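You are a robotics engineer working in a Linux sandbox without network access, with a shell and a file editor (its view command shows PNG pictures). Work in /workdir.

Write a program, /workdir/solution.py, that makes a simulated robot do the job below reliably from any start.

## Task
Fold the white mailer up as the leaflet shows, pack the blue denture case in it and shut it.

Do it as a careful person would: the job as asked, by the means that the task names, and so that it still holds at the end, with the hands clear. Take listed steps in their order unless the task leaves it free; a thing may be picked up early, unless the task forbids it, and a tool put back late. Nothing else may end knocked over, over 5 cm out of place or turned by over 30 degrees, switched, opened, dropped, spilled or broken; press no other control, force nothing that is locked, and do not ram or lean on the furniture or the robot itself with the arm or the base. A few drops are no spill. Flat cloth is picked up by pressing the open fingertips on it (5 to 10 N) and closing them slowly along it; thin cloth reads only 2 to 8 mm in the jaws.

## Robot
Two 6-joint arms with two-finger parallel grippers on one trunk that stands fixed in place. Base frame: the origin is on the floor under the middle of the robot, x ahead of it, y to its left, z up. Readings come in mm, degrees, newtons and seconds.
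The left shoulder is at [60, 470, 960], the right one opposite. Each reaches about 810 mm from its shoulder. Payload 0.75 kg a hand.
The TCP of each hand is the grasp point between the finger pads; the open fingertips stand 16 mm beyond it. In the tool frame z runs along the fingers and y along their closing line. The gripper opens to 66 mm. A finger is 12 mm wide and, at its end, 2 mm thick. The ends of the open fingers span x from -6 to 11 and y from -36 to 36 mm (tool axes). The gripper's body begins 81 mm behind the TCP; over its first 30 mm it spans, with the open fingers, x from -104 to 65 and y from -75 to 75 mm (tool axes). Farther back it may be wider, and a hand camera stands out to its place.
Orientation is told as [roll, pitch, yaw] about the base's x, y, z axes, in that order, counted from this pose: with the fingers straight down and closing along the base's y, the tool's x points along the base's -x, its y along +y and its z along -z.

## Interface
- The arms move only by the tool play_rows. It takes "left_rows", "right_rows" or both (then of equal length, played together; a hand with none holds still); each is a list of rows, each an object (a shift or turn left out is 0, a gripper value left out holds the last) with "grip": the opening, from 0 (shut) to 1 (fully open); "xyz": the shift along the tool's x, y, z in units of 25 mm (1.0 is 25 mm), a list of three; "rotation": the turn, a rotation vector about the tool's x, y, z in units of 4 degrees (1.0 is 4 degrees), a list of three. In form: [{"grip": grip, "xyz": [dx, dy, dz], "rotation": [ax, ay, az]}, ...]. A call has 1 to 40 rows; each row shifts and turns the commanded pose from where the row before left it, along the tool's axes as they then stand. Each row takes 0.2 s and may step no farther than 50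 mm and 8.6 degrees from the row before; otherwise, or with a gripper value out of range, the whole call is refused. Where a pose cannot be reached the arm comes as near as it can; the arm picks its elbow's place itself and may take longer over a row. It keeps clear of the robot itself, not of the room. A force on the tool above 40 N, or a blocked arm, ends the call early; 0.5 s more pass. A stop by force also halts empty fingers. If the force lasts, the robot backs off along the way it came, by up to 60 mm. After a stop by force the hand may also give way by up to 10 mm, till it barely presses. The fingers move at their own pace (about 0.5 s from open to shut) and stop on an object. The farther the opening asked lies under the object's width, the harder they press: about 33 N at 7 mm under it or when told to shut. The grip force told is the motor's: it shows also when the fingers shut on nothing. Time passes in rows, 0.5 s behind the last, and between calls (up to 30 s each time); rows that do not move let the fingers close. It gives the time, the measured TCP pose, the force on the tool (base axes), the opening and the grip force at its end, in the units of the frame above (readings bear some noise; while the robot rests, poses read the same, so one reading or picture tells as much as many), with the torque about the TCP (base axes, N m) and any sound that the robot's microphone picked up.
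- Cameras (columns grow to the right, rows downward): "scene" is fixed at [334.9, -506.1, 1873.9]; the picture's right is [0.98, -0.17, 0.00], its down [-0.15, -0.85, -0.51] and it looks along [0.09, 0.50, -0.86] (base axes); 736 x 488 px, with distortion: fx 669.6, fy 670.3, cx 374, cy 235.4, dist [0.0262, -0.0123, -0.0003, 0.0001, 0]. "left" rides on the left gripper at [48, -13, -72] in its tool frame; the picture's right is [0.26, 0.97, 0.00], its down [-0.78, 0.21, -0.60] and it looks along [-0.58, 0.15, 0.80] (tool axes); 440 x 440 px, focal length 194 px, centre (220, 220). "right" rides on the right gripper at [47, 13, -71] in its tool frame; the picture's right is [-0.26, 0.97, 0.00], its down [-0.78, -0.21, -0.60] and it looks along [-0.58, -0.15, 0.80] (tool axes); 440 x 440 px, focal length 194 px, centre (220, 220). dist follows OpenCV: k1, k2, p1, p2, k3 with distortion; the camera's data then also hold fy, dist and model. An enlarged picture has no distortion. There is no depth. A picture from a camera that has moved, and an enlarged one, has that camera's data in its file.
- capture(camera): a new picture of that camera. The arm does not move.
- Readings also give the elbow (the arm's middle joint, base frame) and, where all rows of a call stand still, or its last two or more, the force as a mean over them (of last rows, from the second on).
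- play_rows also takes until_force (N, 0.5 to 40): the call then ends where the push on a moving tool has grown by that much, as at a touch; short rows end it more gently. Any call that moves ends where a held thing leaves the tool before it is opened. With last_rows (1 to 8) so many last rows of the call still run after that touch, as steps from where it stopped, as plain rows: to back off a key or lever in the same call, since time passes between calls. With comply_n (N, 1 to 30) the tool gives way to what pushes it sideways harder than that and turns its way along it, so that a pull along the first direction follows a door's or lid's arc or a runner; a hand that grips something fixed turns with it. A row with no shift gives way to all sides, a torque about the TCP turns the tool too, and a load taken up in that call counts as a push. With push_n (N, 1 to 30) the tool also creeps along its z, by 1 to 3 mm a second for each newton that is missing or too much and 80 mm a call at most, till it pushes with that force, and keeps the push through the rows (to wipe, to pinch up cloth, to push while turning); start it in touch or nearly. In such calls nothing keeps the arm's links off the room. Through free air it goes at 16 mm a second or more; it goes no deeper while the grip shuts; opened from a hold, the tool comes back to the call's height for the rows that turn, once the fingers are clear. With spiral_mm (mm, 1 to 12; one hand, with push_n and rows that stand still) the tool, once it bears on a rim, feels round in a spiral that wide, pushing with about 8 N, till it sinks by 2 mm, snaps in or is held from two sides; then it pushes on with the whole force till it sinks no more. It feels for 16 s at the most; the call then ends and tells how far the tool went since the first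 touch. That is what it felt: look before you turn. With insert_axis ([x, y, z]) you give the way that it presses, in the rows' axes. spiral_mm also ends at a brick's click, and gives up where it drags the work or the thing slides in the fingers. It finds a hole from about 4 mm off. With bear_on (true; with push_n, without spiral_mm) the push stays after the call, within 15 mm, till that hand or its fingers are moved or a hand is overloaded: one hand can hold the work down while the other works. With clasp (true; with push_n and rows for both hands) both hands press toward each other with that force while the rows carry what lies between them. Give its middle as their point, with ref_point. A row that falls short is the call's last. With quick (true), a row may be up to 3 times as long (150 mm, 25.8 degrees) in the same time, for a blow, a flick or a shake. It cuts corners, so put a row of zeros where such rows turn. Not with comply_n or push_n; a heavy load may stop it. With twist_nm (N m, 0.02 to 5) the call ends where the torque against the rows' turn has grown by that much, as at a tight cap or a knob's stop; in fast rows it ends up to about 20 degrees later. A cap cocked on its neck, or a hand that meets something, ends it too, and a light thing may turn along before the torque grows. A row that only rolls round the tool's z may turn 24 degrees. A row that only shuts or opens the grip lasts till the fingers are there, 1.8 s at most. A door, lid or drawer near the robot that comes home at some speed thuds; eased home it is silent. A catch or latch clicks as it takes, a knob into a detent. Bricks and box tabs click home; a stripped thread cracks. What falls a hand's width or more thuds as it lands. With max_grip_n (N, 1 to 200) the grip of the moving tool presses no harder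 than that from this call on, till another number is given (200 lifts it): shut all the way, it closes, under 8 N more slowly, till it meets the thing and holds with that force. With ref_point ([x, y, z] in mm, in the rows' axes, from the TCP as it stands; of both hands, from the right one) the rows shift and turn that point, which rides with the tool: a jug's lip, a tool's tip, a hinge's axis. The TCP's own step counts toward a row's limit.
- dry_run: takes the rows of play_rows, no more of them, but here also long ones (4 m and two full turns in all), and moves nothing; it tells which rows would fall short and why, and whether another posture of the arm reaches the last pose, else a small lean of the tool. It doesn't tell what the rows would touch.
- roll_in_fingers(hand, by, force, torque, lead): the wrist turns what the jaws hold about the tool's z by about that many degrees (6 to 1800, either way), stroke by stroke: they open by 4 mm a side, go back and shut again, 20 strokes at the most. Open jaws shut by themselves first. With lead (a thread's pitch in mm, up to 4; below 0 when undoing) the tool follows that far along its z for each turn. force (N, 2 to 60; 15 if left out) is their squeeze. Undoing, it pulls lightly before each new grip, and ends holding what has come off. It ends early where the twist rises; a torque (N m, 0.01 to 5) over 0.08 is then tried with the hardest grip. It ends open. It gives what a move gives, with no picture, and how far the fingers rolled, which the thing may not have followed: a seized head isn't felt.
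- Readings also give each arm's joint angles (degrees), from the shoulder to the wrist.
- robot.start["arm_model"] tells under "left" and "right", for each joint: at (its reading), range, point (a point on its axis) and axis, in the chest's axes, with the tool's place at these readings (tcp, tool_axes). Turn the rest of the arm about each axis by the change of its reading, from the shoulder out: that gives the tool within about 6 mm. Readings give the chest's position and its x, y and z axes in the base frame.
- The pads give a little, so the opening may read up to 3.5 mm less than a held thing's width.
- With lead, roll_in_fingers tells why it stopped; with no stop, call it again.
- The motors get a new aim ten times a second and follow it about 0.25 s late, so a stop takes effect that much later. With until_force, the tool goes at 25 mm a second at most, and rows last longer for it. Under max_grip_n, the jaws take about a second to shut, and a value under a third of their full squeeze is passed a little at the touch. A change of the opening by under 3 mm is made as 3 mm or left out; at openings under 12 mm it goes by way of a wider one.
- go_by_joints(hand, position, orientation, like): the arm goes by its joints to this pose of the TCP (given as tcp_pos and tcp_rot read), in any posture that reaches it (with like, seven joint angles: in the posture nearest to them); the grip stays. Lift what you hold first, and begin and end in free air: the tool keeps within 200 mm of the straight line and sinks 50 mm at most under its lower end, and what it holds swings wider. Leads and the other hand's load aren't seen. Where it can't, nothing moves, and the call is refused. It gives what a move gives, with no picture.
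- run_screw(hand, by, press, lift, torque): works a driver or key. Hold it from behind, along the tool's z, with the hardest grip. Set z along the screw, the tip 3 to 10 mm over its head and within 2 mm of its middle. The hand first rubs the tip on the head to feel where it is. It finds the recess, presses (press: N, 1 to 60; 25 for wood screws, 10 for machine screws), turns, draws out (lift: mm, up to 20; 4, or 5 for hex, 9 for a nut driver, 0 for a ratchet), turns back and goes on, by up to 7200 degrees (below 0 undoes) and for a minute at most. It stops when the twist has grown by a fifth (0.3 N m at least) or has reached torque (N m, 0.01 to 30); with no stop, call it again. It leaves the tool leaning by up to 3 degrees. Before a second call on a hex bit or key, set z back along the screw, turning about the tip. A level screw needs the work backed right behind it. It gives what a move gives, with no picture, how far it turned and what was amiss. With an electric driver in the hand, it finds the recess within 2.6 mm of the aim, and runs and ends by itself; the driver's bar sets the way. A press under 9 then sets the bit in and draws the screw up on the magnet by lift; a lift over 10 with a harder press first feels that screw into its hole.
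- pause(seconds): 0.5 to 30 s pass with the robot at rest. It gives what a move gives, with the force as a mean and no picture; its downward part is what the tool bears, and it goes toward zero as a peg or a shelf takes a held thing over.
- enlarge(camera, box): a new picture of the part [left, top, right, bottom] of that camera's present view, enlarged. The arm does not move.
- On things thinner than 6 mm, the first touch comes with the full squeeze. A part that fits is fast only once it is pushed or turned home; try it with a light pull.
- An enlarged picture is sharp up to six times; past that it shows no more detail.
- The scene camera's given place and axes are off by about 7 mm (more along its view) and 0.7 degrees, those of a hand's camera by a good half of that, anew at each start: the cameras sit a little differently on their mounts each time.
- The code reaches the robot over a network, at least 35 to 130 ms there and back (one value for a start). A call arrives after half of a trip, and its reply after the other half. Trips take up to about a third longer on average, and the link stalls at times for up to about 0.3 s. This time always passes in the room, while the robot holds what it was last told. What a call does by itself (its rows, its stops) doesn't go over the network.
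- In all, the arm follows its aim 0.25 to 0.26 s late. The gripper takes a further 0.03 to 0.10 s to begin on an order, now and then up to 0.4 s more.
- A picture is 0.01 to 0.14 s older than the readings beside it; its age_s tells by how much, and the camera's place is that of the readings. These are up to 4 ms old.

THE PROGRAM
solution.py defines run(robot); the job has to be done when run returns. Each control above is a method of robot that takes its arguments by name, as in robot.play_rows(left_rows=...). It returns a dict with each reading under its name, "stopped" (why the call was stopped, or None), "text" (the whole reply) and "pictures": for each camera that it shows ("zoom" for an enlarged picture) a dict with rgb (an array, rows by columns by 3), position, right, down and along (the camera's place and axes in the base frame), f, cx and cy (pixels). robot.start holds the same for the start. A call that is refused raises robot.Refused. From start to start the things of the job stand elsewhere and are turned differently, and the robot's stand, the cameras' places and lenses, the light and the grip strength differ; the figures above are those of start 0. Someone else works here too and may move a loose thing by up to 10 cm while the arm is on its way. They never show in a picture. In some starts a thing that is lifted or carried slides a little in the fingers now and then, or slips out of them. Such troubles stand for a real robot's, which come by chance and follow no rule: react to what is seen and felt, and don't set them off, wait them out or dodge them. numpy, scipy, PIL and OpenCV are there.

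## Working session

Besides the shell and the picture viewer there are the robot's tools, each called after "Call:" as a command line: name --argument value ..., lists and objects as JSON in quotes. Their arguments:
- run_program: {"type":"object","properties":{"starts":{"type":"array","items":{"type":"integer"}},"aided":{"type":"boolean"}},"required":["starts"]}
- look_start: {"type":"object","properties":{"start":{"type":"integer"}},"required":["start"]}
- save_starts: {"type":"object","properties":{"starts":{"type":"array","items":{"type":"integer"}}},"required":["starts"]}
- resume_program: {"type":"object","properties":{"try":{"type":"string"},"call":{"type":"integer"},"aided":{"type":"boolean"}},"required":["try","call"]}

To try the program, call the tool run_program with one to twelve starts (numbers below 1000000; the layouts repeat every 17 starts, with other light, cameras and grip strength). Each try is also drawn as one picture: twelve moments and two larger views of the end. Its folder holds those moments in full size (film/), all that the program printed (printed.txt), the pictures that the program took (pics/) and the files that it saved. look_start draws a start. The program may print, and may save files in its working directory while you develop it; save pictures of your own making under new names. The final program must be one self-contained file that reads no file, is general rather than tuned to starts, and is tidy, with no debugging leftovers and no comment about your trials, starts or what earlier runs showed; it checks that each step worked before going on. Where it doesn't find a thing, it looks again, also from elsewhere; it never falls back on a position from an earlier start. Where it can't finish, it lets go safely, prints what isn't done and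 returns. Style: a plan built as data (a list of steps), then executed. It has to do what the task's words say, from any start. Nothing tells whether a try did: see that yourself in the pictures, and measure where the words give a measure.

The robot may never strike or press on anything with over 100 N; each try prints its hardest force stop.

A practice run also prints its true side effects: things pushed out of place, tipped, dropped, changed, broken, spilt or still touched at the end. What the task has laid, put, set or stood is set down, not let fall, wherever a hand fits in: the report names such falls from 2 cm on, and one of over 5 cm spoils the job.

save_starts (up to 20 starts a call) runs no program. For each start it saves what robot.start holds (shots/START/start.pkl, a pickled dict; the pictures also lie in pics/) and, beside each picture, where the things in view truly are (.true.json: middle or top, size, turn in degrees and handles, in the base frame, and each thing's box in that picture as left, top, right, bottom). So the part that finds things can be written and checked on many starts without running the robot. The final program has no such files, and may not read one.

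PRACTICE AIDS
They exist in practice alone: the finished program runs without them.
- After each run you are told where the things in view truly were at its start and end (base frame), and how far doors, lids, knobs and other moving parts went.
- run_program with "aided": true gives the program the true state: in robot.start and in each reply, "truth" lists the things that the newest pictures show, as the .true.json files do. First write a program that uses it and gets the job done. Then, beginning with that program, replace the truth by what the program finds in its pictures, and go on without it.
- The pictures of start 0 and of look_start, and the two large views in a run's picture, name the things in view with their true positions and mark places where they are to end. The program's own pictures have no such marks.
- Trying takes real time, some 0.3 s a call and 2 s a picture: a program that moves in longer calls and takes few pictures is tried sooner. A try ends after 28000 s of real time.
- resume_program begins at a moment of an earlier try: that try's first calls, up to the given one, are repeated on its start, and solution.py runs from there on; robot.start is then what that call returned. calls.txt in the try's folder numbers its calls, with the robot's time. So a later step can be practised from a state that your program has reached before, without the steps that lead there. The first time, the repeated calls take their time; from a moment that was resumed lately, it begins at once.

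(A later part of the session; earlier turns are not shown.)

```bash
cd /workdir && cat src/g_job.py src/i_plan.py dev/har.py
```

```text
# ---------------------------------------------------------------- handling the mailer

SIDE = {"left": -1, "right": 1}
OTHER = {"left": "right", "right": "left"}


def sided(vector, hand):
    """A point or offset that is given for the mailer's right side, on either side."""
    return np.array([SIDE[hand] * vector[0], *vector[1:]], float)


def sided_attitude(angles, hand):
    heading, lean, roll = angles
    return (heading, lean, roll) if hand == "right" else (180 - heading, lean, -roll)


def part_way(a, b, share):
    return tuple(np.add(a, share * np.subtract(b, a)))


def raised(tool, height):
    return pose(tool[:3, :3], tool[:3, 3] + height * UP)


@dataclass
class Key:
    """A moment of a fold: the creases' angles, the tool's attitude, opening and push, and how far out its tip has slid."""
    angles: tuple
    attitude: tuple
    opening: float = 0.0
    force: float = 0.0
    slide: float = 0.0


def between_keys(keys, step=9.0):
    out = [keys[0]]
    for a, b in zip(keys, keys[1:]):
        count = int(np.ceil(max(1, np.abs(np.subtract(b.angles, a.angles)).sum() / step, abs(b.slide - a.slide) / 5,
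                                abs(b.opening - a.opening) / 22)))
        for share in np.arange(1, count + 1) / count:
            out.append(Key(*(np.add(u, np.subtract(v, u) * share) for u, v in zip(vars(a).values(), vars(b).values()))))
    return out


class Bench:
    """The arms at work, with what is known of the mailer's place, its creases and the case."""

    def __init__(self, robot):
        self.rig = Rig(robot)
        self.eyes = Eyes(self.rig)
        self.room = self.box = self.case = None
        self.angles = dict.fromkeys(CREASES, 0.0)
        self.bent, self.unsure, self.seen_at = set(), [], None
        self.busy, self.taken_from = set(), None
        self.pressed, self.clicks_before = set(), dict.fromkeys(HANDS, 0)

    # -------- looking

    def expect(self, angles):
        """Notes where some creases are about to go; the next look seeks them over their whole range."""
        self.angles = {**self.angles, **angles}
        self.bent.update(angles)
        self.unsure += [name for name in angles if name not in self.unsure and not name.endswith(("top", "inner"))]

    def look(self):
        """Measures the mailer's place and its creases anew, unless the arms have rested since the last look."""
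        if self.seen_at != self.rig.calls:
            self.box, angles, _ = self.eyes.track(self.box, self.angles, self.unsure)
            self.angles = {name: angles[name] if name in self.bent else 0.0 for name in CREASES}
            self.unsure, self.seen_at = [], self.rig.calls

    def confirm(self):
        """Before the first touch: the mailer must still be where the hand is bound for."""
        box = self.box
        self.look()
        far, turned = gap(box, self.box)
        if far > 4.5 or turned > 3:
            raise Failure("the mailer has been moved")
        self.box = box

    def in_box(self, case):
        return (np.abs(place(inverse(self.box), case[:3, 3])[:2]) < (FLOOR_X, FLOOR_Y)).all()

    def see_case(self, view):
        """Measures the case's place in a picture; false if it is not plainly in view."""
        def hidden(points):
            return hidden_by_panels(frames_of(self.box, self.angles), points, view.frame[:3, 3])[1:].any(0)

        case, miss = find_case(view, self.box[2, 3], hidden)
        if case is not None and self.in_box(case):
            case, miss = find_case(view, self.box[2, 3] + CARD, hidden)
        self.case = case if miss < 3.0 else self.case
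        return miss < 3.0

    # -------- poses

    def at(self, point, axes, tip=TIP):
        """The tool pose that puts a fingertip at a point; point and axes are in the mailer frame."""
        return self.box @ pose(axes, np.asarray(point, float) - axes @ tip)

    def resting(self, point, angles, opening=0.0):
        return self.box @ touching(np.array(point, float), attitude(*angles), opening)

    def shifted(self, tool, offset):
        return pose(tool[:3, :3], tool[:3, 3] + self.box[:3, :3] @ offset)

    def backward(self, tool):
        return -self.box[:3, :3].T @ tool[:3, 2]

    def frame(self, panel, **angles):
        return panel_frames({**self.angles, **angles})[panel]

    def touch(self, panel, spot, angles, key, finger):
        """The way point at which a finger just touches a panel's outer face, with its tip over a spot of it."""
        frame, spot = self.frame(panel, **angles), spot + key.slide * np.array(PANELS[panel][2])
        axes, tip = attitude(*key.attitude), fingertip(finger, key.opening)
        flat = (finger_edges(finger, key.opening) - tip) @ axes.T @ frame[:3, :3] + (*spot, 0.0)
        depth = flat[inside_outline(PANELS[panel][3], flat), 2].max()
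        return Way(self.at(place(frame, (*spot, -depth)), axes, tip), key.force * self.box[:3, :3] @ frame[:3, 2],
                   pace=12.0, opening=key.opening)

    def arc(self, panel, spot, creases, keys, finger=0):
        return [self.touch(panel, spot, dict(zip(creases, key.angles)), key, finger) for key in between_keys(keys)]

    def on_front_wall(self, x, angle, sway, roll, radius=26.0):
        """The tool pose for holding the front wall from above, swayed in the wall's plane."""
        frame = self.frame("front", front=angle)
        along = frame[:3, :3] @ (np.sin(np.radians(sway)), np.cos(np.radians(sway)), 0.0)
        return self.at(place(frame, (x, -FLOOR_Y - radius, CARD / 2)), aim(along, roll * frame[:3, 2]))

    def tipped(self, axis, pivot, degrees):
        r = turn(unit(axis), degrees)
        return self.box @ pose(r, pivot - r @ pivot)

    # -------- moves

    def wait(self, seconds):
        self.rig.take(self.rig.robot.pause(seconds=seconds))

    def sweep(self, hand, q, opening=None):
        """Through free air to a posture, in as low an arch as keeps clear of the mailer."""
        arm, points = self.rig.arms[hand], box_points(self.box, self.angles)
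        width = max(arm.width, opening or 0.0)

        def spare(joints):
            links = arm_points(hand, joints)[1][:4, None]
            return min(hand_gap(forward(hand, joints), points, width), np.linalg.norm(links - points, axis=2).min() - ARM_RADIUS)

        wanted = min(22.0, spare(arm.goal) - 2, spare(q) - 2)
        traces = [arm.sweep(q, opening, lift) for lift in (0, 30, 60, 100, 150)]
        self.rig.play({hand: max(traces, key=lambda trace: min(wanted, *(spare(row[0]) for row in trace)))})

    def travel(self, hand, tool, opening=None, tip=TIP):
        """Through free air to a pose."""
        q = easy_posture(hand, within_reach(hand, tool, tip))
        if q is None:
            raise Failure(f"the {hand} arm cannot reach its work")
        self.rig.arms[hand].point = tip
        self.sweep(hand, q, opening)

    def approach(self, hand, tool, offsets, opening, tip=TIP, check=None):
        """Come up to a pose by way of places beside it, and stop exactly at the last of them."""
        stops = [self.shifted(tool, offset) for offset in offsets]
        self.travel(hand, stops[0], opening, tip)
        if check or not self.busy:
            (check or self.confirm)()
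        self.busy.add(hand)
        self.rig.move(hand, *(Way(stop) for stop in stops[1:]))
        self.rig.settle(hand)

    def withdraw(self, hand, offsets, rest=True):
        start = self.rig.arms[hand].aimed
        self.rig.move(hand, *(Way(self.shifted(start, offset), pace=20.0) for offset in offsets))
        self.busy.discard(hand)
        if rest:
            self.rest(hand)

    def rest(self, hand):
        self.sweep(hand, self.rig.arms[hand].home)

    def press(self, hand, tool, force, opening=0.0, check=None):
        """Set the fingertips down on something flat."""
        back = self.backward(tool)
        self.approach(hand, tool, [90 * back + (0, 0, 20), 8 * back], opening, check=check)
        self.rig.move(hand, Way(tool, pace=5.0), Way(tool, -force * UP))

    def unpress(self, hand, rest=True):
        self.withdraw(hand, [(0, 0, 0), (0, 0, 5), 90 * self.backward(self.rig.arms[hand].aimed) + (0, 0, 20)], rest)

    def grip(self, hand, tool, opening=26.0, back=80.0):
        away = self.backward(tool)
        self.approach(hand, tool, [(back + 30) * away, 12 * away], opening)
        self.rig.move(hand, Way(tool, pace=8.0))
        self.rig.move(hand, Way(tool, opening=0.0), Way(tool), Way(tool))

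    def ungrip(self, hand, opening=24.0, back=100.0, rest=True):
        tool = self.rig.arms[hand].aimed
        self.rig.move(hand, Way(tool), Way(tool, opening=opening), Way(tool))
        self.withdraw(hand, [back * self.backward(tool)], rest)

    def bear(self, hand, force):
        self.rig.move(hand, Way(self.rig.arms[hand].aimed, -force * UP))

    def carry(self, hand, boxes, share=1.0):
        """Take the held mailer through some poses; the hand makes only a share of their turn."""
        tool = self.rig.arms[hand].aimed
        ends = [box @ inverse(self.box) @ tool for box in boxes]
        self.rig.move(hand, *(Way(pose(blend(tool, end, share)[:3, :3], end[:3, 3]), pace=20.0) for end in ends))
        self.box = boxes[-1]


# ---------------------------------------------------------------- getting to know the bench

def park_arms(bench):
    """Each arm gets the resting place from which it hides the least of the bench."""
    for hand, arm in bench.rig.arms.items():
        swings = (25, 10, -10, -30, -50) if hand == "right" else (25, 10, 0)
        options = [np.r_[arm.side * swing, arm.home[1:]] for swing in swings]
        arm.home = options[np.argmin([bench.eyes.hidden_share(hand, q, BENCH_HEIGHT) + 0.01 * k for k, q in enumerate(options)])]
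        bench.rig.jump(hand, arm.home)


def calibrate(bench, count):
    """Each hand looks at the flat blank from many sides; that tells how its joints and its camera truly stand."""
    eyes, rig = bench.eyes, bench.rig
    lie = eyes.find_blank()
    bench.box = eyes.lies[lie]
    for hand in HANDS:
        for _ in range(3):
            sights = []
            for q in eyes.viewpoints(hand, eyes.lies[lie], count, len(eyes.sights)):
                rig.sweep(hand, q, 0)
                sights.append(Sight(hand, rig.arms[hand].reading, eyes.hand_view(hand), lie))
                eyes.measure(sights[-1])
            bench.rest(hand)
            sights, lie = [sight for sight in sights if sight.blank is not None], eyes.find_blank()
            eyes.sights += [sight for sight in sights if sight.lie == lie]
            if sum(sight.lie == lie and sight.hand == hand for sight in eyes.sights) >= 0.6 * count:
                break
        else:
            raise Failure(f"the {hand} hand's camera does not find the mailer")
    if eyes.adjust() > 2.0:
        raise Failure("the cameras do not agree")
    eyes.place_scene()
    bench.box = eyes.lies[lie]


def locate_case(bench):
    """Finds the case: with the scene camera, or else with the hands' cameras from here and there."""
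    eyes = bench.eyes
    case = find_case(eyes.overview(), bench.box[2, 3])[0]
    if case is not None and bench.see_case(eyes.close_up(place(case, CASE_HULL), 70.0)):
        return
    for hand, swing in (("right", 35), ("right", 12), ("right", 58), ("left", -35), ("left", -12)):
        bench.sweep(hand, np.array([swing, 5.0, 85.0, 0.0, 85.0, 0.0]), 66)
        found = bench.see_case(eyes.hand_view(hand))
        bench.rest(hand)
        if found:
            return
    raise Failure("the case is not to be seen")


def survey(bench):
    eyes = bench.eyes
    for sight in eyes.sights:
        sight.view.frame = eyes.lies[sight.lie] @ inverse(sight.blank)
    locate_case(bench)
    scene = eyes.overview()
    edge = find_bench_edge([sight.view for sight in eyes.sights] + [scene], bench.box)
    if edge is None:
        raise Failure("the bench's edge is not to be seen")
    bench.room = Room(scene, edge, bench.box, bench.case)


# ---------------------------------------------------------------- checking the steps

def case_is_clear(bench):
    bench.look()
    locate_case(bench)
    return bench.room.gap(bench.room.work_zone(bench.box), bench.case, CASE_RING) > 6


def overhangs(bench):
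    bench.look()
    off = inverse(bench.room.overhang) @ bench.box
    return abs(off[0, 3]) < 18 and abs(off[1, 3]) < 7 and abs(bearing(off[:, 0])) < 4.5


def is_at_work(bench):
    bench.look()
    far, turned = gap(bench.box, bench.room.work)
    return far < 14 and turned < 6


def folded(least, *creases):
    def check(bench, *_):
        bench.look()
        return all(bench.angles[crease] > least for crease in creases)
    return check


def side_is_home(bench, hand):
    bench.look()
    return is_locked(bench.angles, hand) and hand in bench.pressed


def is_packed(bench):
    bench.look()
    locate_case(bench)
    return bench.in_box(bench.case)


def lies_along(bench):
    if not is_packed(bench):
        raise Failure("the case is not in the box")
    extent = place(inverse(bench.box) @ bench.case, CASE_RING)
    return np.abs(extent[:, 0]).max() < 54 and np.abs(extent[:, 1] - 3.5).max() < 36


# ---------------------------------------------------------------- the plan

@dataclass
class Step:
    """Something to do until its check holds; a step with no check is done once it has run through."""
    name: str
    act: object
    check: object = None
    arguments: tuple = ()
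    tries: int = 3


PLAN = [
    Step("park the arms", park_arms),
    Step("calibrate on the flat mailer", calibrate, None, (11,)),
    Step("survey the bench", survey),
    Step("slide the case out of the way", clear_case, case_is_clear, tries=4),
    Step("slide the mailer to the bench's edge", lambda bench: slide_blank(bench, bench.room.overhang), overhangs, tries=8),
    Step("calibrate at the place of work", calibrate, None, (6,)),
    Step("fold the front wall up", fold_front, folded(70, "front")),
    Step("raise the back wall", raise_back, folded(30, "back")),
    Step("fold the back wall up", fold_back, folded(72, "back")),
    Step("set the mailer between the hands", carry_to_work, is_at_work),
    Step("fold the left ears in", fold_ears, folded(72, "left back ear", "left front ear"), ("left",)),
    Step("fold the right ears in", fold_ears, folded(72, "right back ear", "right front ear"), ("right",)),
    Step("roll the left wall over its ears", fold_side, side_is_home, ("left",)),
    Step("roll the right wall over its ears", fold_side, side_is_home, ("right",)),
    Step("fold the tuck", fold_tuck, folded(52, "tuck")),
    Step("pack the case", pack_case, is_packed, tries=7),
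    Step("turn the case along the box", turn_case, lies_along),
    Step("fold the left wing", fold_wing, folded(70, "left wing"), ("left",)),
    Step("fold the right wing", fold_wing, folded(70, "right wing"), ("right",)),
    Step("shut the lid", shut_lid, folded(85, "lid")),
]


def let_go(bench):
    """Puts back what is carried, opens the fingers, draws the hands back the way they point, and takes them to rest."""
    def attempt(action, *arguments, **options):
        try:
            action(*arguments, **options)
        except (Failure, bench.rig.robot.Refused):
            return False
        return True

    if bench.taken_from is not None:
        attempt(put_case_back, bench)
    for hand in sorted(bench.busy, key=lambda hand: bench.rig.arms[hand].force[2]):
        arm = bench.rig.arms[hand]
        tool, back = arm.tool, bench.backward(arm.tool)
        attempt(bench.rig.move, hand, Way(tool), Way(tool, opening=min(66, arm.width + 22)), Way(tool), max_grip_n=200)
        for offsets in ([60 * back, 75 * back + (0, 0, 40)], [20 * back, 20 * back + (0, 0, 70)], [(0, 0, 80)]):
            if attempt(bench.withdraw, hand, offsets, rest=False):
                break
    bench.busy.clear()
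    for hand, arm in bench.rig.arms.items():
        if bench.box is None or not attempt(bench.rest, hand):
            attempt(bench.rig.jump, hand, arm.home)


def carry_out(bench, step):
    """Does a step, and again where it has not worked; gives None or what went wrong last."""
    trouble = None
    for attempt in range(step.tries + 1):
        try:
            if step.check and step.check(bench, *step.arguments):
                return None
            if attempt < step.tries:
                step.act(bench, *step.arguments)
                if not step.check:
                    return None
                trouble = "it did not hold"
        except (Failure, bench.rig.robot.Refused) as error:
            trouble = str(error)
            print(f"{step.name}: {trouble}")
            let_go(bench)
    return trouble


def run(robot):
    bench = Bench(robot)
    for index, step in enumerate(PLAN):
        trouble = carry_out(bench, step)
        if trouble:
            print(f"Stopped ({trouble}). Not done: " + "; ".join(rest.name for rest in PLAN[index:]) + ".")
            return
    print("The mailer is folded, packed and shut.")


# ================= development harness
import pickle,time,inspect,base64,zlib,traceback,copy
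np.set_printoptions(precision=1,suppress=True,linewidth=220)
USE_TRUTH=True; RESUME=None; STOP=None; AFTER=None
def key(n): return n.replace('white mailer ','').replace('wall top','top').replace(' wall','').replace('lid wing','wing').replace(' flap','')
def short(n): return ''.join(w[0] for w in n.split()) if ' ' in n else n
class Logged:
    def __init__(s,r):
        s._r=r; s.start=r.start; s.Refused=r.Refused; s.log=[]; s.n=0; s.last=r.start; s.truth={}; s.looks=[]; s.shown={}; s.b=None; s.G=None; s.events=[]; s._t(r.start)
    def _t(s,r):
        for t in r.get('truth',[]): s.truth[key(t['name'])]=t
    def state(s):
        d={short(k):round(t['now']) for k,t in s.truth.items() if 'now' in t}
        for k,n in(('white mailer','M'),('blue denture case','C')):
            if k in s.truth: t=s.truth[k]; d[n]=tuple(round(v) for v in(*t['centre'],t['yaw'],t['tilt']))
        return d
    def __getattr__(s,name):
        f=getattr(s._r,name)
        def call(**kw):
            r=f(**kw); s.n+=1; s._t(r)
            if 'left_tcp_pos' in r: s.last=r
            fr=[x for x in inspect.stack(0)[1:] if x.function not in('<lambda>','<genexpr>','play','take','call')]; fr=fr[:[x.function for x in fr].index('carry_out')] if any(x.function=='carry_out' for x in fr) else fr[:2]
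            fr=[x for x in fr if x.function not in('act','move','dev_close','dev_track','close_up','follow_together','sweep','dev_cal')]; where='<'.join(x.function for x in fr[:2])
            s.log.append(dict(n=s.n,name=name,kw=kw,where=where,reply={k:v for k,v in r.items() if k!='pictures'}))
            extra=[l for l in r['text'].split('\n') if l and not l.startswith(('time_s','left_','right_','chest','left joints','right joints','stops so far'))]
            if name in('capture','enlarge') or extra and 'as much as was asked' in extra[0]: extra=''
            d=s.state(); ch=' '.join(f'{k}={v}'.replace(' ','') for k,v in d.items() if s.shown.get(k)!=v); s.shown=d; arms=''
            if s.b is not None and s.b.box is not None and name=='play_rows':
                iB=inverse(s.b.box)
                for h in s.b.busy:
                    a=copy.copy(s.b.rig.arms[h]); a.read(r); arms+=f" {h[0]}:e{iB[:3,:3]@-a.miss()} F{(iB[:3,:3]@a.force).round()} w{a.width:.0f}"
            print(f'[{s.n}] {s.last["time_s"]:.0f}s {name[:4]} {where}{arms} {ch}',*(['>>',extra] if extra else []))
            if extra: s.events.append(f'{s.n}:{extra[0][:50]}')
            return r
        return call
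def true_box(L):
    m=L.truth['white mailer']; return level(*m['centre'][:2],740.,m['yaw'])
real_track=getattr(Eyes,'track',None); real_cal=calibrate; real_close=Eyes.close_up
def dev_close(self,*a):
    v=real_close(self,*a); self.last_view=(self.rig.robot.n,v); return v
Eyes.close_up=dev_close
def dev_track(self,box,angles,creases):
    L=self.rig.robot; t0=time.process_time()
    if real_track: got=real_track(self,box,angles,creases)
    else: got=None; self.close_up(box_points(box,angles))
    n,v=self.last_view; true=None
    if 'white mailer' in L.truth: true=(L.G@true_box(L),{**angles,**{k:t['now'] for k,t in L.truth.items() if k in angles and 'now' in t}})
    L.looks.append(dict(n=n,frame=v.frame,box=box,angles=dict(angles),creases=creases,arms={h:(a.joints,a.width) for h,a in self.rig.arms.items()},true=true,got=got,busy=set(L.b.busy),where=L.log[-1]['where'],tilt=L.truth.get('white mailer',{}).get('tilt'),case=L.truth.get('blue denture case')))
    if got and true:
        D=inverse(true[0])@got[0]; print('    track err',D[:2,3],round(bearing(D[:,0]),1),{short(k):round(got[1][k]-true[1][k]) for k in angles if k in creases or abs(got[1][k]-true[1][k])>10},f'q{got[2]:.2f}',round(time.process_time()-t0,1))
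    elif got: print('    track',got[0][:2,3],round(bearing(got[0][:,0]),1),{short(k):round(got[1][k]) for k in creases},f'q{got[2]:.2f}')
    r=true if USE_TRUTH else got
    return r[0],dict(r[1]),1.
Eyes.track=dev_track
def dev_cal(b,count):
    real_cal(b,count); L=b.rig.robot
    if 'white mailer' in L.truth: L.G=b.box@inverse(true_box(L))
    print('   cal',len(b.eyes.sights),len(b.eyes.lies),b.box[:3,3],round(bearing(b.box[:,0]),1),*[a.offsets for a in b.rig.arms.values()])
for s_ in PLAN:
    if s_.act is real_cal: s_.act=dev_cal
def snapshot(b):
    L=b.rig.robot; e=copy.copy(b.eyes); e.rig=None; e.last_view=None; e.__dict__.pop('recent',None)
    def slim(v): v=copy.copy(v); v.rgb=v.grey=None; return v
    e.scene=slim(e.scene); e.lenses={h:slim(v) for h,v in e.lenses.items()}; e.sights=[]; e.scene_views=[]
    R=copy.copy(b.room)
    if R: R.chart=copy.copy(R.chart); R.chart.rgb=R.chart.light=R.chart.slope=None; R.free=R.free.round(); R.known=R.known.round()
    def plain(o):
        if isinstance(o,(View,Chart,Room,Eyes,Arm)): return ('OBJ',type(o).__name__,{k:plain(v) for k,v in vars(o).items()})
        if isinstance(o,dict): return {k:plain(v) for k,v in o.items()}
        return o
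    return zlib.compress(pickle.dumps(plain(dict(eyes=e,room=R,arms=b.rig.arms,box=b.box,case=b.case,angles=b.angles,bent=b.bent,G=getattr(L,'G',None),n=L.n,truth=L.truth))))
def restore(L,blob):
    def rich(o):
        if isinstance(o,tuple) and len(o)==3 and isinstance(o[0],str) and o[0]=='OBJ':
            x=globals()[o[1]].__new__(globals()[o[1]]); x.__dict__.update({k:rich(v) for k,v in o[2].items()}); return x
        if isinstance(o,dict): return {k:rich(v) for k,v in o.items()}
        return o
    S=rich(pickle.loads(zlib.decompress(base64.b64decode(blob)))); b=Bench.__new__(Bench); b.rig=Rig.__new__(Rig); b.rig.robot=L; b.rig.arms=S['arms']; b.eyes=S['eyes']; b.eyes.rig=b.rig
    b.room,b.box,b.case,b.angles,b.busy=S['room'],S['box'],S['case'],dict(S['angles']),set(); b.pressed={h for h in HANDS if is_locked(b.angles,h)}; b.clicks_before={h:-(h in b.pressed) for h in HANDS}; b.taken_from=None; b.rig.clicks=b.rig.calls=0; b.unsure=[]; b.seen_at=None; b.bent=S.get('bent',{k for k,v in b.angles.items() if abs(v)>8}|{'lid'}); L.G=S['G']; L.n=S['n']; L.truth={**S['truth'],**L.truth}; return b
def run(robot):
    L=Logged(robot); snaps={}; done=[]; first=0; t0=time.process_time()
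    try:
        if RESUME: first=RESUME[0]; b=restore(L,RESUME[1])
        else: b=Bench(L)
        L.b=b
        for k,step in list(enumerate(PLAN))[first:STOP]:
            snaps[k]=(L.n,snapshot(b)); n0=L.n; print(f'==== {k} {step.name} at call {L.n}'); count=[0]
            def act(*a,f=step.act): count[0]+=1; return f(*a)
            trouble=carry_out(b,Step(step.name,act,step.check,step.arguments,step.tries)); done.append(f'{k}@{n0}'+(f'x{count[0]}' if count[0]!=1 else ''))
            if k==2 and b.room: print('   room',b.room.overhang[:2,3],round(bearing(b.room.overhang[:,0]),1),b.room.work[:2,3])
            if trouble: done.append('FAILED '+step.name+': '+trouble); break
        else:
            snaps[k+1]=(L.n,snapshot(b))
            if AFTER: AFTER(b)
    except Exception: traceback.print_exc(); done.append('CRASH '+traceback.format_exc()[-400:])
    finally:
        pickle.dump(dict(log=L.log,looks=L.looks,snaps=snaps),open('log.pkl','wb'))
        print(' '*2500); print(*done,'| calls',L.n,'t',round(L.last['time_s']),'cpu',round(time.process_time()-t0),'|',*[e for e in L.events if 'click' not in e][-6:])
```

```bash
cd /workdir && cat src/b_model.py src/c_arm.py
```

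```text
# ---------------------------------------------------------------- the mailer
# Mailer frame: origin on the bench under the middle of the floor panel, x toward the right wall,
# y toward the lid, z up. Outlines run anticlockwise on the flat blank.

CARD = 2.9
FLOOR_X, FLOOR_Y, WALL = 78.2, 51.5, 53.0
EAR_X, WING_X, LID_Y, TUCK_Y = 75.0, 67.0, 104.5, 204.0
TOP_X, INNER_X, INNER_END = 131.3, 138.2, 189.1


def mirrored(points, sx=1, sy=1):
    points = np.array(points, float) * (sx, sy)
    return points if sx * sy > 0 else points[::-1]


def both_halves(right_half):
    return np.vstack([mirrored(right_half), mirrored(right_half, -1)])


def mailer_panels():
    """name: (parent, point on the crease, direction away from the crease, outline)."""
    notch = [(11.0 * np.sin(a), -104.4 + 11.0 * np.cos(a)) for a in np.radians([15, 45, 70, 90])]
    corner = [(41 + 22.0 * np.cos(a), 227.6 + 22.0 * np.sin(a)) for a in np.radians([0, 22, 45, 68, 90])]
    ear = [(EAR_X, 54.9), (118.4, 54.9), (122.5, 58.9), (122.5, 86.6), (97.3, 100.9), (EAR_X, 102.4)]
    wing = [(WING_X, 107.1), (76, 108.4), (84.2, 112.9), (93.9, 122.3), (103.4, 134.9), (111.2, 149.3),
            (111.2, 181.0), (WING_X, 197.1)]
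    panels = {
        "floor": (None, (0, 0), (1, 0), both_halves([(FLOOR_X, -FLOOR_Y), (FLOOR_X, FLOOR_Y)])),
        "front": ("floor", (0, -FLOOR_Y), (0, -1), both_halves(notch + [(75.5, -104.4), (75.5, -FLOOR_Y)])),
        "back": ("floor", (0, FLOOR_Y), (0, 1), both_halves([(75.5, FLOOR_Y), (75.5, LID_Y)])),
        "lid": ("back", (0, LID_Y), (0, 1), both_halves([(68.3, LID_Y), (68.3, TUCK_Y)])),
        "tuck": ("lid", (0, TUCK_Y), (0, 1), both_halves([(63.0, TUCK_Y)] + corner)),
    }
    for side, s in (("left", -1), ("right", 1)):
        outer = [(FLOOR_X, -52.9), (131.9, -52.9), (131.9, 52.9), (FLOOR_X, 52.9)]
        top = [(TOP_X, -48.9), (INNER_X, -48.7), (INNER_X, 48.7), (TOP_X, 48.9)]
        inner = [(INNER_X, -48.7), (INNER_END, -45.9), (INNER_END, 45.9), (INNER_X, 48.7)]
        panels[side + " outer"] = ("floor", (s * FLOOR_X, 0), (s, 0), mirrored(outer, s))
        panels[side + " top"] = (side + " outer", (s * TOP_X, 0), (s, 0), mirrored(top, s))
        panels[side + " inner"] = (side + " top", (s * INNER_X, 0), (s, 0), mirrored(inner, s))
        panels[side + " front ear"] = ("front", (s * EAR_X, 0), (s, 0), mirrored(ear, s, -1))
        panels[side + " back ear"] = ("back", (s * EAR_X, 0), (s, 0), mirrored(ear, s))
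        panels[side + " wing"] = ("lid", (s * WING_X, 0), (s, 0), mirrored(wing, s))
    return panels


PANELS = mailer_panels()
CREASES = tuple(name for name in PANELS if name != "floor")
SLOTS = [mirrored([(69.6, -11), (69.6, 11), (74.1, 11), (74.1, -11)], s) for s in (-1, 1)]


def panel_frames(angles):
    """For each panel the map from flat-blank coordinates into the mailer frame."""
    frames = {}
    for name, (parent, point, away, _) in PANELS.items():
        if parent is None:
            frames[name] = np.eye(4)
            continue
        r = turn((away[1], -away[0], 0), angles.get(name, 0.0))
        pivot = np.array([point[0], point[1], CARD / 2])
        frames[name] = frames[parent] @ pose(r, pivot - r @ pivot)
    return frames


def inside_outline(outline, points):
    a, b = outline[:, None], np.roll(outline, -1, 0)[:, None]
    x, y = points[None, :, 0], points[None, :, 1]
    spans = (a[..., 1] > y) != (b[..., 1] > y)
    at = a[..., 0] + (y - a[..., 1]) * (b[..., 0] - a[..., 0]) / (b[..., 1] - a[..., 1] + 1e-9)
    return (spans & (x < at)).sum(0) % 2 == 1


def on_blank(points):
    return np.any([inside_outline(p[3], points) for p in PANELS.values()], 0)


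def outline_samples(spacing=5.0):
    """Points along every panel's outline: panel index, point, outward normal, and whether the edge is a cut one."""
    rows = []
    loops = [(i, p[3]) for i, p in enumerate(PANELS.values())] + [(0, slot) for slot in SLOTS]
    for index, loop in loops:
        for a, b in zip(loop, np.roll(loop, -1, 0)):
            length = np.linalg.norm(b - a)
            count = max(1, int(length / spacing))
            normal = np.array([b[1] - a[1], a[0] - b[0]]) / length
            rows += [(index, *(a + (b - a) * (k + 0.5) / count), *normal) for k in range(count)]
    rows = np.array(rows)
    panel, points, normals = rows[:, 0].astype(int), rows[:, 1:3], rows[:, 3:5]
    beyond = points + 0.8 * normals
    in_slot = np.any([inside_outline(slot, beyond) for slot in SLOTS], 0)
    return panel, points, normals, ~on_blank(beyond) | in_slot


OUTLINE = outline_samples(3.0)


def box_points(box, angles):
    """Points on the edges of all panels of the mailer as it stands."""
    frames, flat = list(panel_frames(angles).values()), np.c_[OUTLINE[1], np.full(len(OUTLINE[1]), CARD / 2)]
    return np.vstack([place(box @ frame, flat[OUTLINE[0] == k][::3]) for k, frame in enumerate(frames)])


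# ---------------------------------------------------------------- moving the arms

SAG = np.array([0.0, 0.15, 0.15, 1.0, 0.6, 0.0])  # degrees per N m of the arm's own weight
STIFFNESS = np.radians([43.0, 265.0, 227.0, 10.0, 37.0, 10.0])  # N m per degree
STICTION = np.array([0.21, 0.15, 0.3, 0.13, 0.1, 0.28])  # degrees
STICTION_PER_LOAD = np.array([0.0, 0.068, 0.0, 0.0, 0.0, 0.0])
ROW_MM, ROW_DEGREES, MOST_ROWS = 48.0, 8.3, 40
NO_PUSH, NO_AID = np.zeros(3), np.zeros(6)


class Failure(Exception):
    """A step could not be done."""


@dataclass
class Way:
    """A pose on a hand's way, the force that its fingertip is to exert there and the pace of getting there."""
    tool: np.ndarray
    push: np.ndarray = field(default_factory=lambda: NO_PUSH)
    pace: float = 25.0
    opening: float = None
    aid: np.ndarray = field(default_factory=lambda: NO_AID)


class Arm:
    """One arm: its readings, its commanded pose, and how its soft joints lag behind their command."""

    def __init__(self, hand, reply):
        self.hand = hand
        self.side = -1 if hand == "left" else 1
        self.offsets = np.zeros(6)
        self.read(reply)
        self.goal = self.joints
        self.command = forward(hand, self.reading)
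        self.trim = np.zeros(6)
        self.sense = np.zeros(6)
        self.load = NO_AID
        self.point = TIP
        self.opening = 66.0
        self.home = np.array([25.0 * self.side, -22.0, 112.0, 0.0, 75.0, 0.0])

    def read(self, reply):
        a, s = reply[self.hand + "_joint angles"], self.side
        coarse = np.array([s * a[0], a[1], a[3], s * a[4], a[5], s * a[6]])
        fine = nearest_posture(self.hand, read_pose(reply, self.hand), coarse)
        self.reading = (coarse + fine) / 2 if fine is not None and np.abs(fine - coarse).max() < 0.2 else coarse
        self.width = reply[self.hand + "_grip_width"]
        self.force = np.array(reply[self.hand + "_contact_force"])

    @property
    def joints(self):
        return self.reading + self.offsets

    @property
    def tool(self):
        return forward(self.hand, self.joints)

    @property
    def aimed(self):
        return forward(self.hand, self.goal)

    def correct(self, offsets):
        """Take up a better knowledge of how the joints stand against their readings."""
        self.goal, self.offsets = self.goal + offsets - self.offsets, offsets

    def told_joints(self, q):
        s = self.side
        return [float(v) for v in (s * q[0], q[1], 0.0, q[2], s * q[3], q[4], s * q[5])]

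    def order(self, q, load=NO_AID):
        """The joint command under which the arm rests at q, with its joints wound up by a load."""
        weight = gravity_torques(self.hand, q)
        lag = SAG * weight + self.trim - self.sense * (STICTION + STICTION_PER_LOAD * np.abs(weight))
        return np.clip(q - self.offsets - lag + load, JOINT_LOW + 0.3, JOINT_HIGH - 0.3)

    def levers(self, q):
        """How the working point moves with each joint, in metres for a radian."""
        tool, points, axes = chain(self.hand, q)
        return np.cross(axes, place(tool, self.point) - points) / 1000.0

    def stiffness(self):
        """Newtons for each millimetre that the working point is pushed aside."""
        levers = self.levers(self.goal)
        return np.linalg.inv(1000.0 * levers.T @ (levers * np.radians(1.0) / STIFFNESS[:, None]))

    def miss(self):
        return place(self.aimed, self.point) - place(self.tool, self.point)

    def trace(self, ways):
        """Joint postures, loads and openings along a way, one for each row."""
        out, q, tool, load = [], self.goal, self.aimed, self.load
        for way in ways:
            far, turned = gap(tool, way.tool)
            count = int(max(1, np.ceil(far / way.pace - 0.01), np.ceil(turned / 6.0)))
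            for k in range(1, count + 1):
                q = nearest_posture(self.hand, within_reach(self.hand, blend(tool, way.tool, k / count), self.point), q)
                if q is None or (q < JOINT_LOW).any() or (q > JOINT_HIGH).any():
                    raise Failure(f"the {self.hand} arm cannot follow its way")
                wanted = self.levers(q) @ way.push / STIFFNESS + way.aid
                out.append((q, load + (wanted - load) * k / count, way.opening))
            tool, load = way.tool, wanted
        return out

    def sweep(self, q, opening=None, lift=0.0):
        """A trace straight through joint space, raised where the fingers would dip, and arched by some lift."""
        start, end = self.aimed, forward(self.hand, q)
        far, turned = gap(start, end)
        count = int(max(1, np.ceil((far + 2 * lift) / 36.0), np.ceil(turned / 7.0), np.ceil(np.abs(q - self.goal).max() / 7.0)))
        out = []
        for share in np.arange(1, count + 1) / count:
            between = self.goal + (q - self.goal) * share
            tip = place(forward(self.hand, between), TIP)
            dip = (1 - share) * place(start, TIP)[2] + share * place(end, TIP)[2] - tip[2]
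            rise = max(dip, 0.0) + lift * max(np.sin(np.pi * share), 0.0) ** 0.7
            between[1] -= np.degrees(rise / np.linalg.norm((tip - SHOULDER[self.hand])[:2]))
            out.append((between, NO_AID, opening))
        return out

    def rows(self, trace):
        """Rows that take the arm along a trace; the arm's state is moved on to its end."""
        rows = []
        for q, load, opening in trace:
            self.sense = np.where(np.abs(q - self.goal) > 0.04, np.sign(q - self.goal), self.sense)
            self.goal, self.load = q, load
            start, end = self.command, forward(self.hand, self.order(q, load))
            far, turned = gap(start, end)
            count = int(max(1, np.ceil(far / ROW_MM), np.ceil(turned / ROW_DEGREES)))
            for k in range(1, count + 1):
                target = blend(start, end, k / count)
                step = inverse(self.command) @ target
                rows.append({"xyz": [float(v) for v in step[:3, 3] / 25.0],
                             "rotation": [float(v) for v in rotation_vector(step[:3, :3]) / 4.0]})
                self.command = target
            if opening is not None:
                self.opening = opening
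                rows[-count]["grip"] = float(np.clip(opening / 66.0, 0.0, 1.0))
        return rows


class Rig:
    """Both arms."""

    def __init__(self, robot):
        self.robot = robot
        self.arms = {hand: Arm(hand, robot.start) for hand in HANDS}
        self.calls = self.clicks = 0

    def take(self, reply):
        self.calls += 1
        self.clicks += "click" in reply["text"]
        for arm in self.arms.values():
            arm.read(reply)
        return reply

    def play(self, traces, **options):
        rows = {hand: self.arms[hand].rows(trace) for hand, trace in traces.items()}
        length = max(len(r) for r in rows.values())
        for first in range(0, length, MOST_ROWS):
            part = {hand + "_rows": (r + [{"xyz": [0, 0, 0]}] * (length - len(r)))[first:first + MOST_ROWS]
                    for hand, r in rows.items()}
            reply = self.take(self.robot.play_rows(**part, **options))
            if reply["stopped"] or "out of reach" in reply["text"]:
                for hand in traces:
                    arm = self.arms[hand]
                    arm.command, arm.goal, arm.load = forward(hand, arm.reading), arm.joints, NO_AID
                raise Failure("an arm was stopped on its way")

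    def move(self, hand, *ways, **options):
        self.play({hand: self.arms[hand].trace(ways)}, **options)

    def sweep(self, hand, q, opening=None):
        self.play({hand: self.arms[hand].sweep(q, opening)})

    def follow(self, hand, ways, every=2, most=5.0):
        self.follow_together({hand: ways}, every, most)

    def follow_together(self, ways, every=2, most=5.0):
        """Go along ways against a resistance, helping each joint that lags with up to the most force."""
        aids, count = dict.fromkeys(ways, NO_AID), len(next(iter(ways.values())))
        for first in [*range(0, count, every), count - 1]:
            self.play({hand: self.arms[hand].trace([replace(way, aid=aids[hand]) for way in ways[hand][first:first + every]])
                       for hand in ways})
            for hand in ways:
                arm = self.arms[hand]
                bound = most * np.maximum(np.linalg.norm(arm.levers(arm.goal), axis=1), 0.03) / STIFFNESS
                aids[hand] = np.clip(aids[hand] + 0.7 * (arm.goal - arm.joints), -bound, bound)

    def lean(self, hand, tool, force):
        """Come into touch and bear on, without sliding aside; gives the force that keeps it from sliding."""
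        arm, extra = self.arms[hand], NO_PUSH
        self.move(hand, Way(tool, pace=4.0), Way(tool, 0.3 * force))
        level = np.array([1.0, 1.0, 0.0])
        first = arm.miss()
        for share in (0.65, 1.0, 1.0, 1.0):
            self.move(hand, Way(tool, share * force + extra), Way(tool, share * force + extra))
            slid = (arm.miss() - first) * level
            if share == 1.0 and np.linalg.norm(slid) < 1.5:
                break
            extra = limited(extra + 0.7 * level * (arm.stiffness() @ slid), 4.0)
        return extra

    def settle(self, hand, within=0.8, tries=3):
        """In free air, trim the command until the fingertip is where it is meant to be."""
        arm = self.arms[hand]
        for _ in range(tries):
            if np.linalg.norm(arm.miss()) < within:
                break
            miss = arm.goal - arm.joints
            off = np.abs(miss) > 0.06
            arm.trim = arm.trim - miss * off
            arm.sense = np.where(off, np.sign(miss), arm.sense)
            self.play({hand: [(arm.goal, arm.load, None)]})

    def jump(self, hand, q):
        """Go by joints, through free air."""
        arm = self.arms[hand]
        arm.trim, arm.sense = np.zeros(6), np.sign(q - arm.joints)
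        order = arm.order(q)
        target = forward(hand, order)
        self.take(self.robot.go_by_joints(hand=hand, position=[float(v) for v in target[:3, 3]],
                                          orientation=[float(v) for v in told_angles(target)],
                                          like=arm.told_joints(order)))
        arm.command, arm.goal, arm.load = target, q, NO_AID
```

```bash
cd /workdir && ls runs/056*/ runs/056*/film | head -40; grep -n -i "twist\|def turn" -A22 dev/sol_047.py | sed -n 1,80p | cut -c1-200
```

```text
runs/056_start0/:
calls.txt
film
film.png
log.pkl
pics
printed.txt
solution.py

runs/056_start0/film:
00_600s.png
01_632s.png
02_703s.png
03_742s.png
04_786s.png
05_857s.png
06_874s.png
07_926s.png
08_931s.png
09_967s.png
10_1033s.png
11_1033s.png
30:def turn(axis, degrees):
31-    """Rotation matrix about a unit axis."""
32-    x, y, z = axis
33-    k = np.array([[0, -z, y], [z, 0, -x], [-y, x, 0]], float)
34-    a = np.radians(degrees)
35-    return np.eye(3) + np.sin(a) * k + (1 - np.cos(a)) * k @ k
36-
37-
38:def turn_y(degrees):
39-    c, s = np.cos(np.radians(degrees)), np.sin(np.radians(degrees))
40-    return np.array([[c, 0, s], [0, 1, 0], [-s, 0, c]])
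41-
42-
43:def turn_z(degrees):
44-    c, s = np.cos(np.radians(degrees)), np.sin(np.radians(degrees))
45-    return np.array([[c, -s, 0], [s, c, 0], [0, 0, 1]])
46-
47-
48-def pose(rotation=np.eye(3), position=(0, 0, 0)):
49-    t = np.eye(4)
50-    t[:3, :3], t[:3, 3] = rotation, position
51-    return t
52-
53-
54-def inverse(t):
55-    return pose(t[:3, :3].T, -t[:3, :3].T @ t[:3, 3])
56-
57-
58-def place(t, points):
59-    return np.asarray(points, float) @ t[:3, :3].T + t[:3, 3]
60-
61-
62-def rotation_vector(matrix):
63-    return np.degrees(cv2.Rodrigues(np.ascontiguousarray(matrix))[0].ravel())
64-
65-
```

```bash
cd /workdir && grep -n "^def \|^class " dev/sol_047.py | tail -50; ls runs | tail -30; ls runs/056*/pics | tail -20
```

```text
622:def short(n): return ''.join(w[0] for w in n.split()) if ' ' in n else n
624:def tr(L):
627:def true_frame(L):
629:def shot(robot,P,w=110):
633:def run(robot):
637:def tool_at(B,P,R,point=TIP): 
639:def best(h,T):
642:def rep(L,rig,h,B,tag=''):
646:def setup(L,s=10):
650:def rebase(L,rig,up=50):
657:def bench(L,s=10,resume=False):
672:def P0(n,d,s): return d
673:def box_at(x,y,yaw): return pose(turn_z(yaw),(x,y,740.))
674:def raw(L,h,d,n=1,rot=(0,0,0),grip=None,still=1,**k):
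679:def case_frame(L,s=10):
681:def front_wall(b,say,P):
692:def tipped(B,y,t):
694:def carry(b,hand,boxes,pace=20,share=1):
698:def back_wall_1(b,say,P):
718:def back_wall_2(b,say,P):
731:def drag(b,target,spots=dict(left=(-105,10),right=(105,10)),force=5):
744:def side_name(s): return 'right' if s>0 else 'left'
745:def hold_wall(b,hand,P,x=30,push=10):
748:def bear(b,hand,push): b.rig.move(hand,Way(b.rig.arms[hand].aimed,-push*UP))
749:def to_work(b,say,P):
752:def lerp(a,b,t): return tuple(np.add(a,t*np.subtract(b,a)))
753:def mx(v,s): return np.array([s*v[0],*v[1:]],float)
754:def back_ear(b,say,P,s=1):
764:def front_ear(b,say,P,s=1):
774:def ears(b,say,P):
779:def nudge(b,say,P,s=1):
785:def rolled(B,s,t):
787:def side_wall(b,say,P,s=1,first=False):
817:def press_top(b,say,P,s,force=17):
821:def wing(b,say,P,s=1):
831:def wings(b,say,P):
834:def off_side(b,s): b.withdraw(side_name(s),[(0,0,0),mx((3,0,10),s),mx((50,-10,40),s)])
835:def hold_side(b,say,P,s=-1):
840:def off_case(b,s): b.withdraw(side_name(s),[(0,0,0),(0,0,10),mx((10,-25,45),s),mx((50,-70,60),s)])
841:def hold_case(b,say,P,s=-1,force=20):
846:def pack(b,say,P,case,h='right'):
857:def on_tuck(b,lid,tuck,s,P):
860:def tuck(b,say,P,s=1):
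869:def cup(b,s,x,lid,tuck,r,clear,op,force,sway=20):
876:def shut(b,say,P,s=1):
890:def off_top(b,s): b.withdraw(side_name(s),[(0,0,0),(0,0,10),mx((30,0,50),s)])
891:def finish1(b,say,P,look=lambda:0):
895:def lean_on(b,h,top,F): b.rig.lean(h,top,F)
897:def cupping(lean,sway,roll,s):
901:def main(L):
034_start10
035_start10
036_start10
037_start10
038_start10
039_start10
040_start10
041_start10
042_start10
043_start10
044_start10
045_start10
046_start10
047_start10
048_start10
049_start0
049_start12
049_start14
049_start15
049_start16
049_start8
050_start0
050_start16
051_start16
052_start0
052_start16
053_start0
054_start0
055_start0
056_start0
634_zoom.json
634_zoom.png
635_zoom.json
635_zoom.png
636_zoom.json
636_zoom.png
637_scene.json
637_scene.png
638_zoom.json
638_zoom.png
640_right.json
640_right.png
643_zoom.json
643_zoom.png
660_zoom.json
660_zoom.png
661_scene.json
661_scene.png
662_zoom.json
662_zoom.png
```

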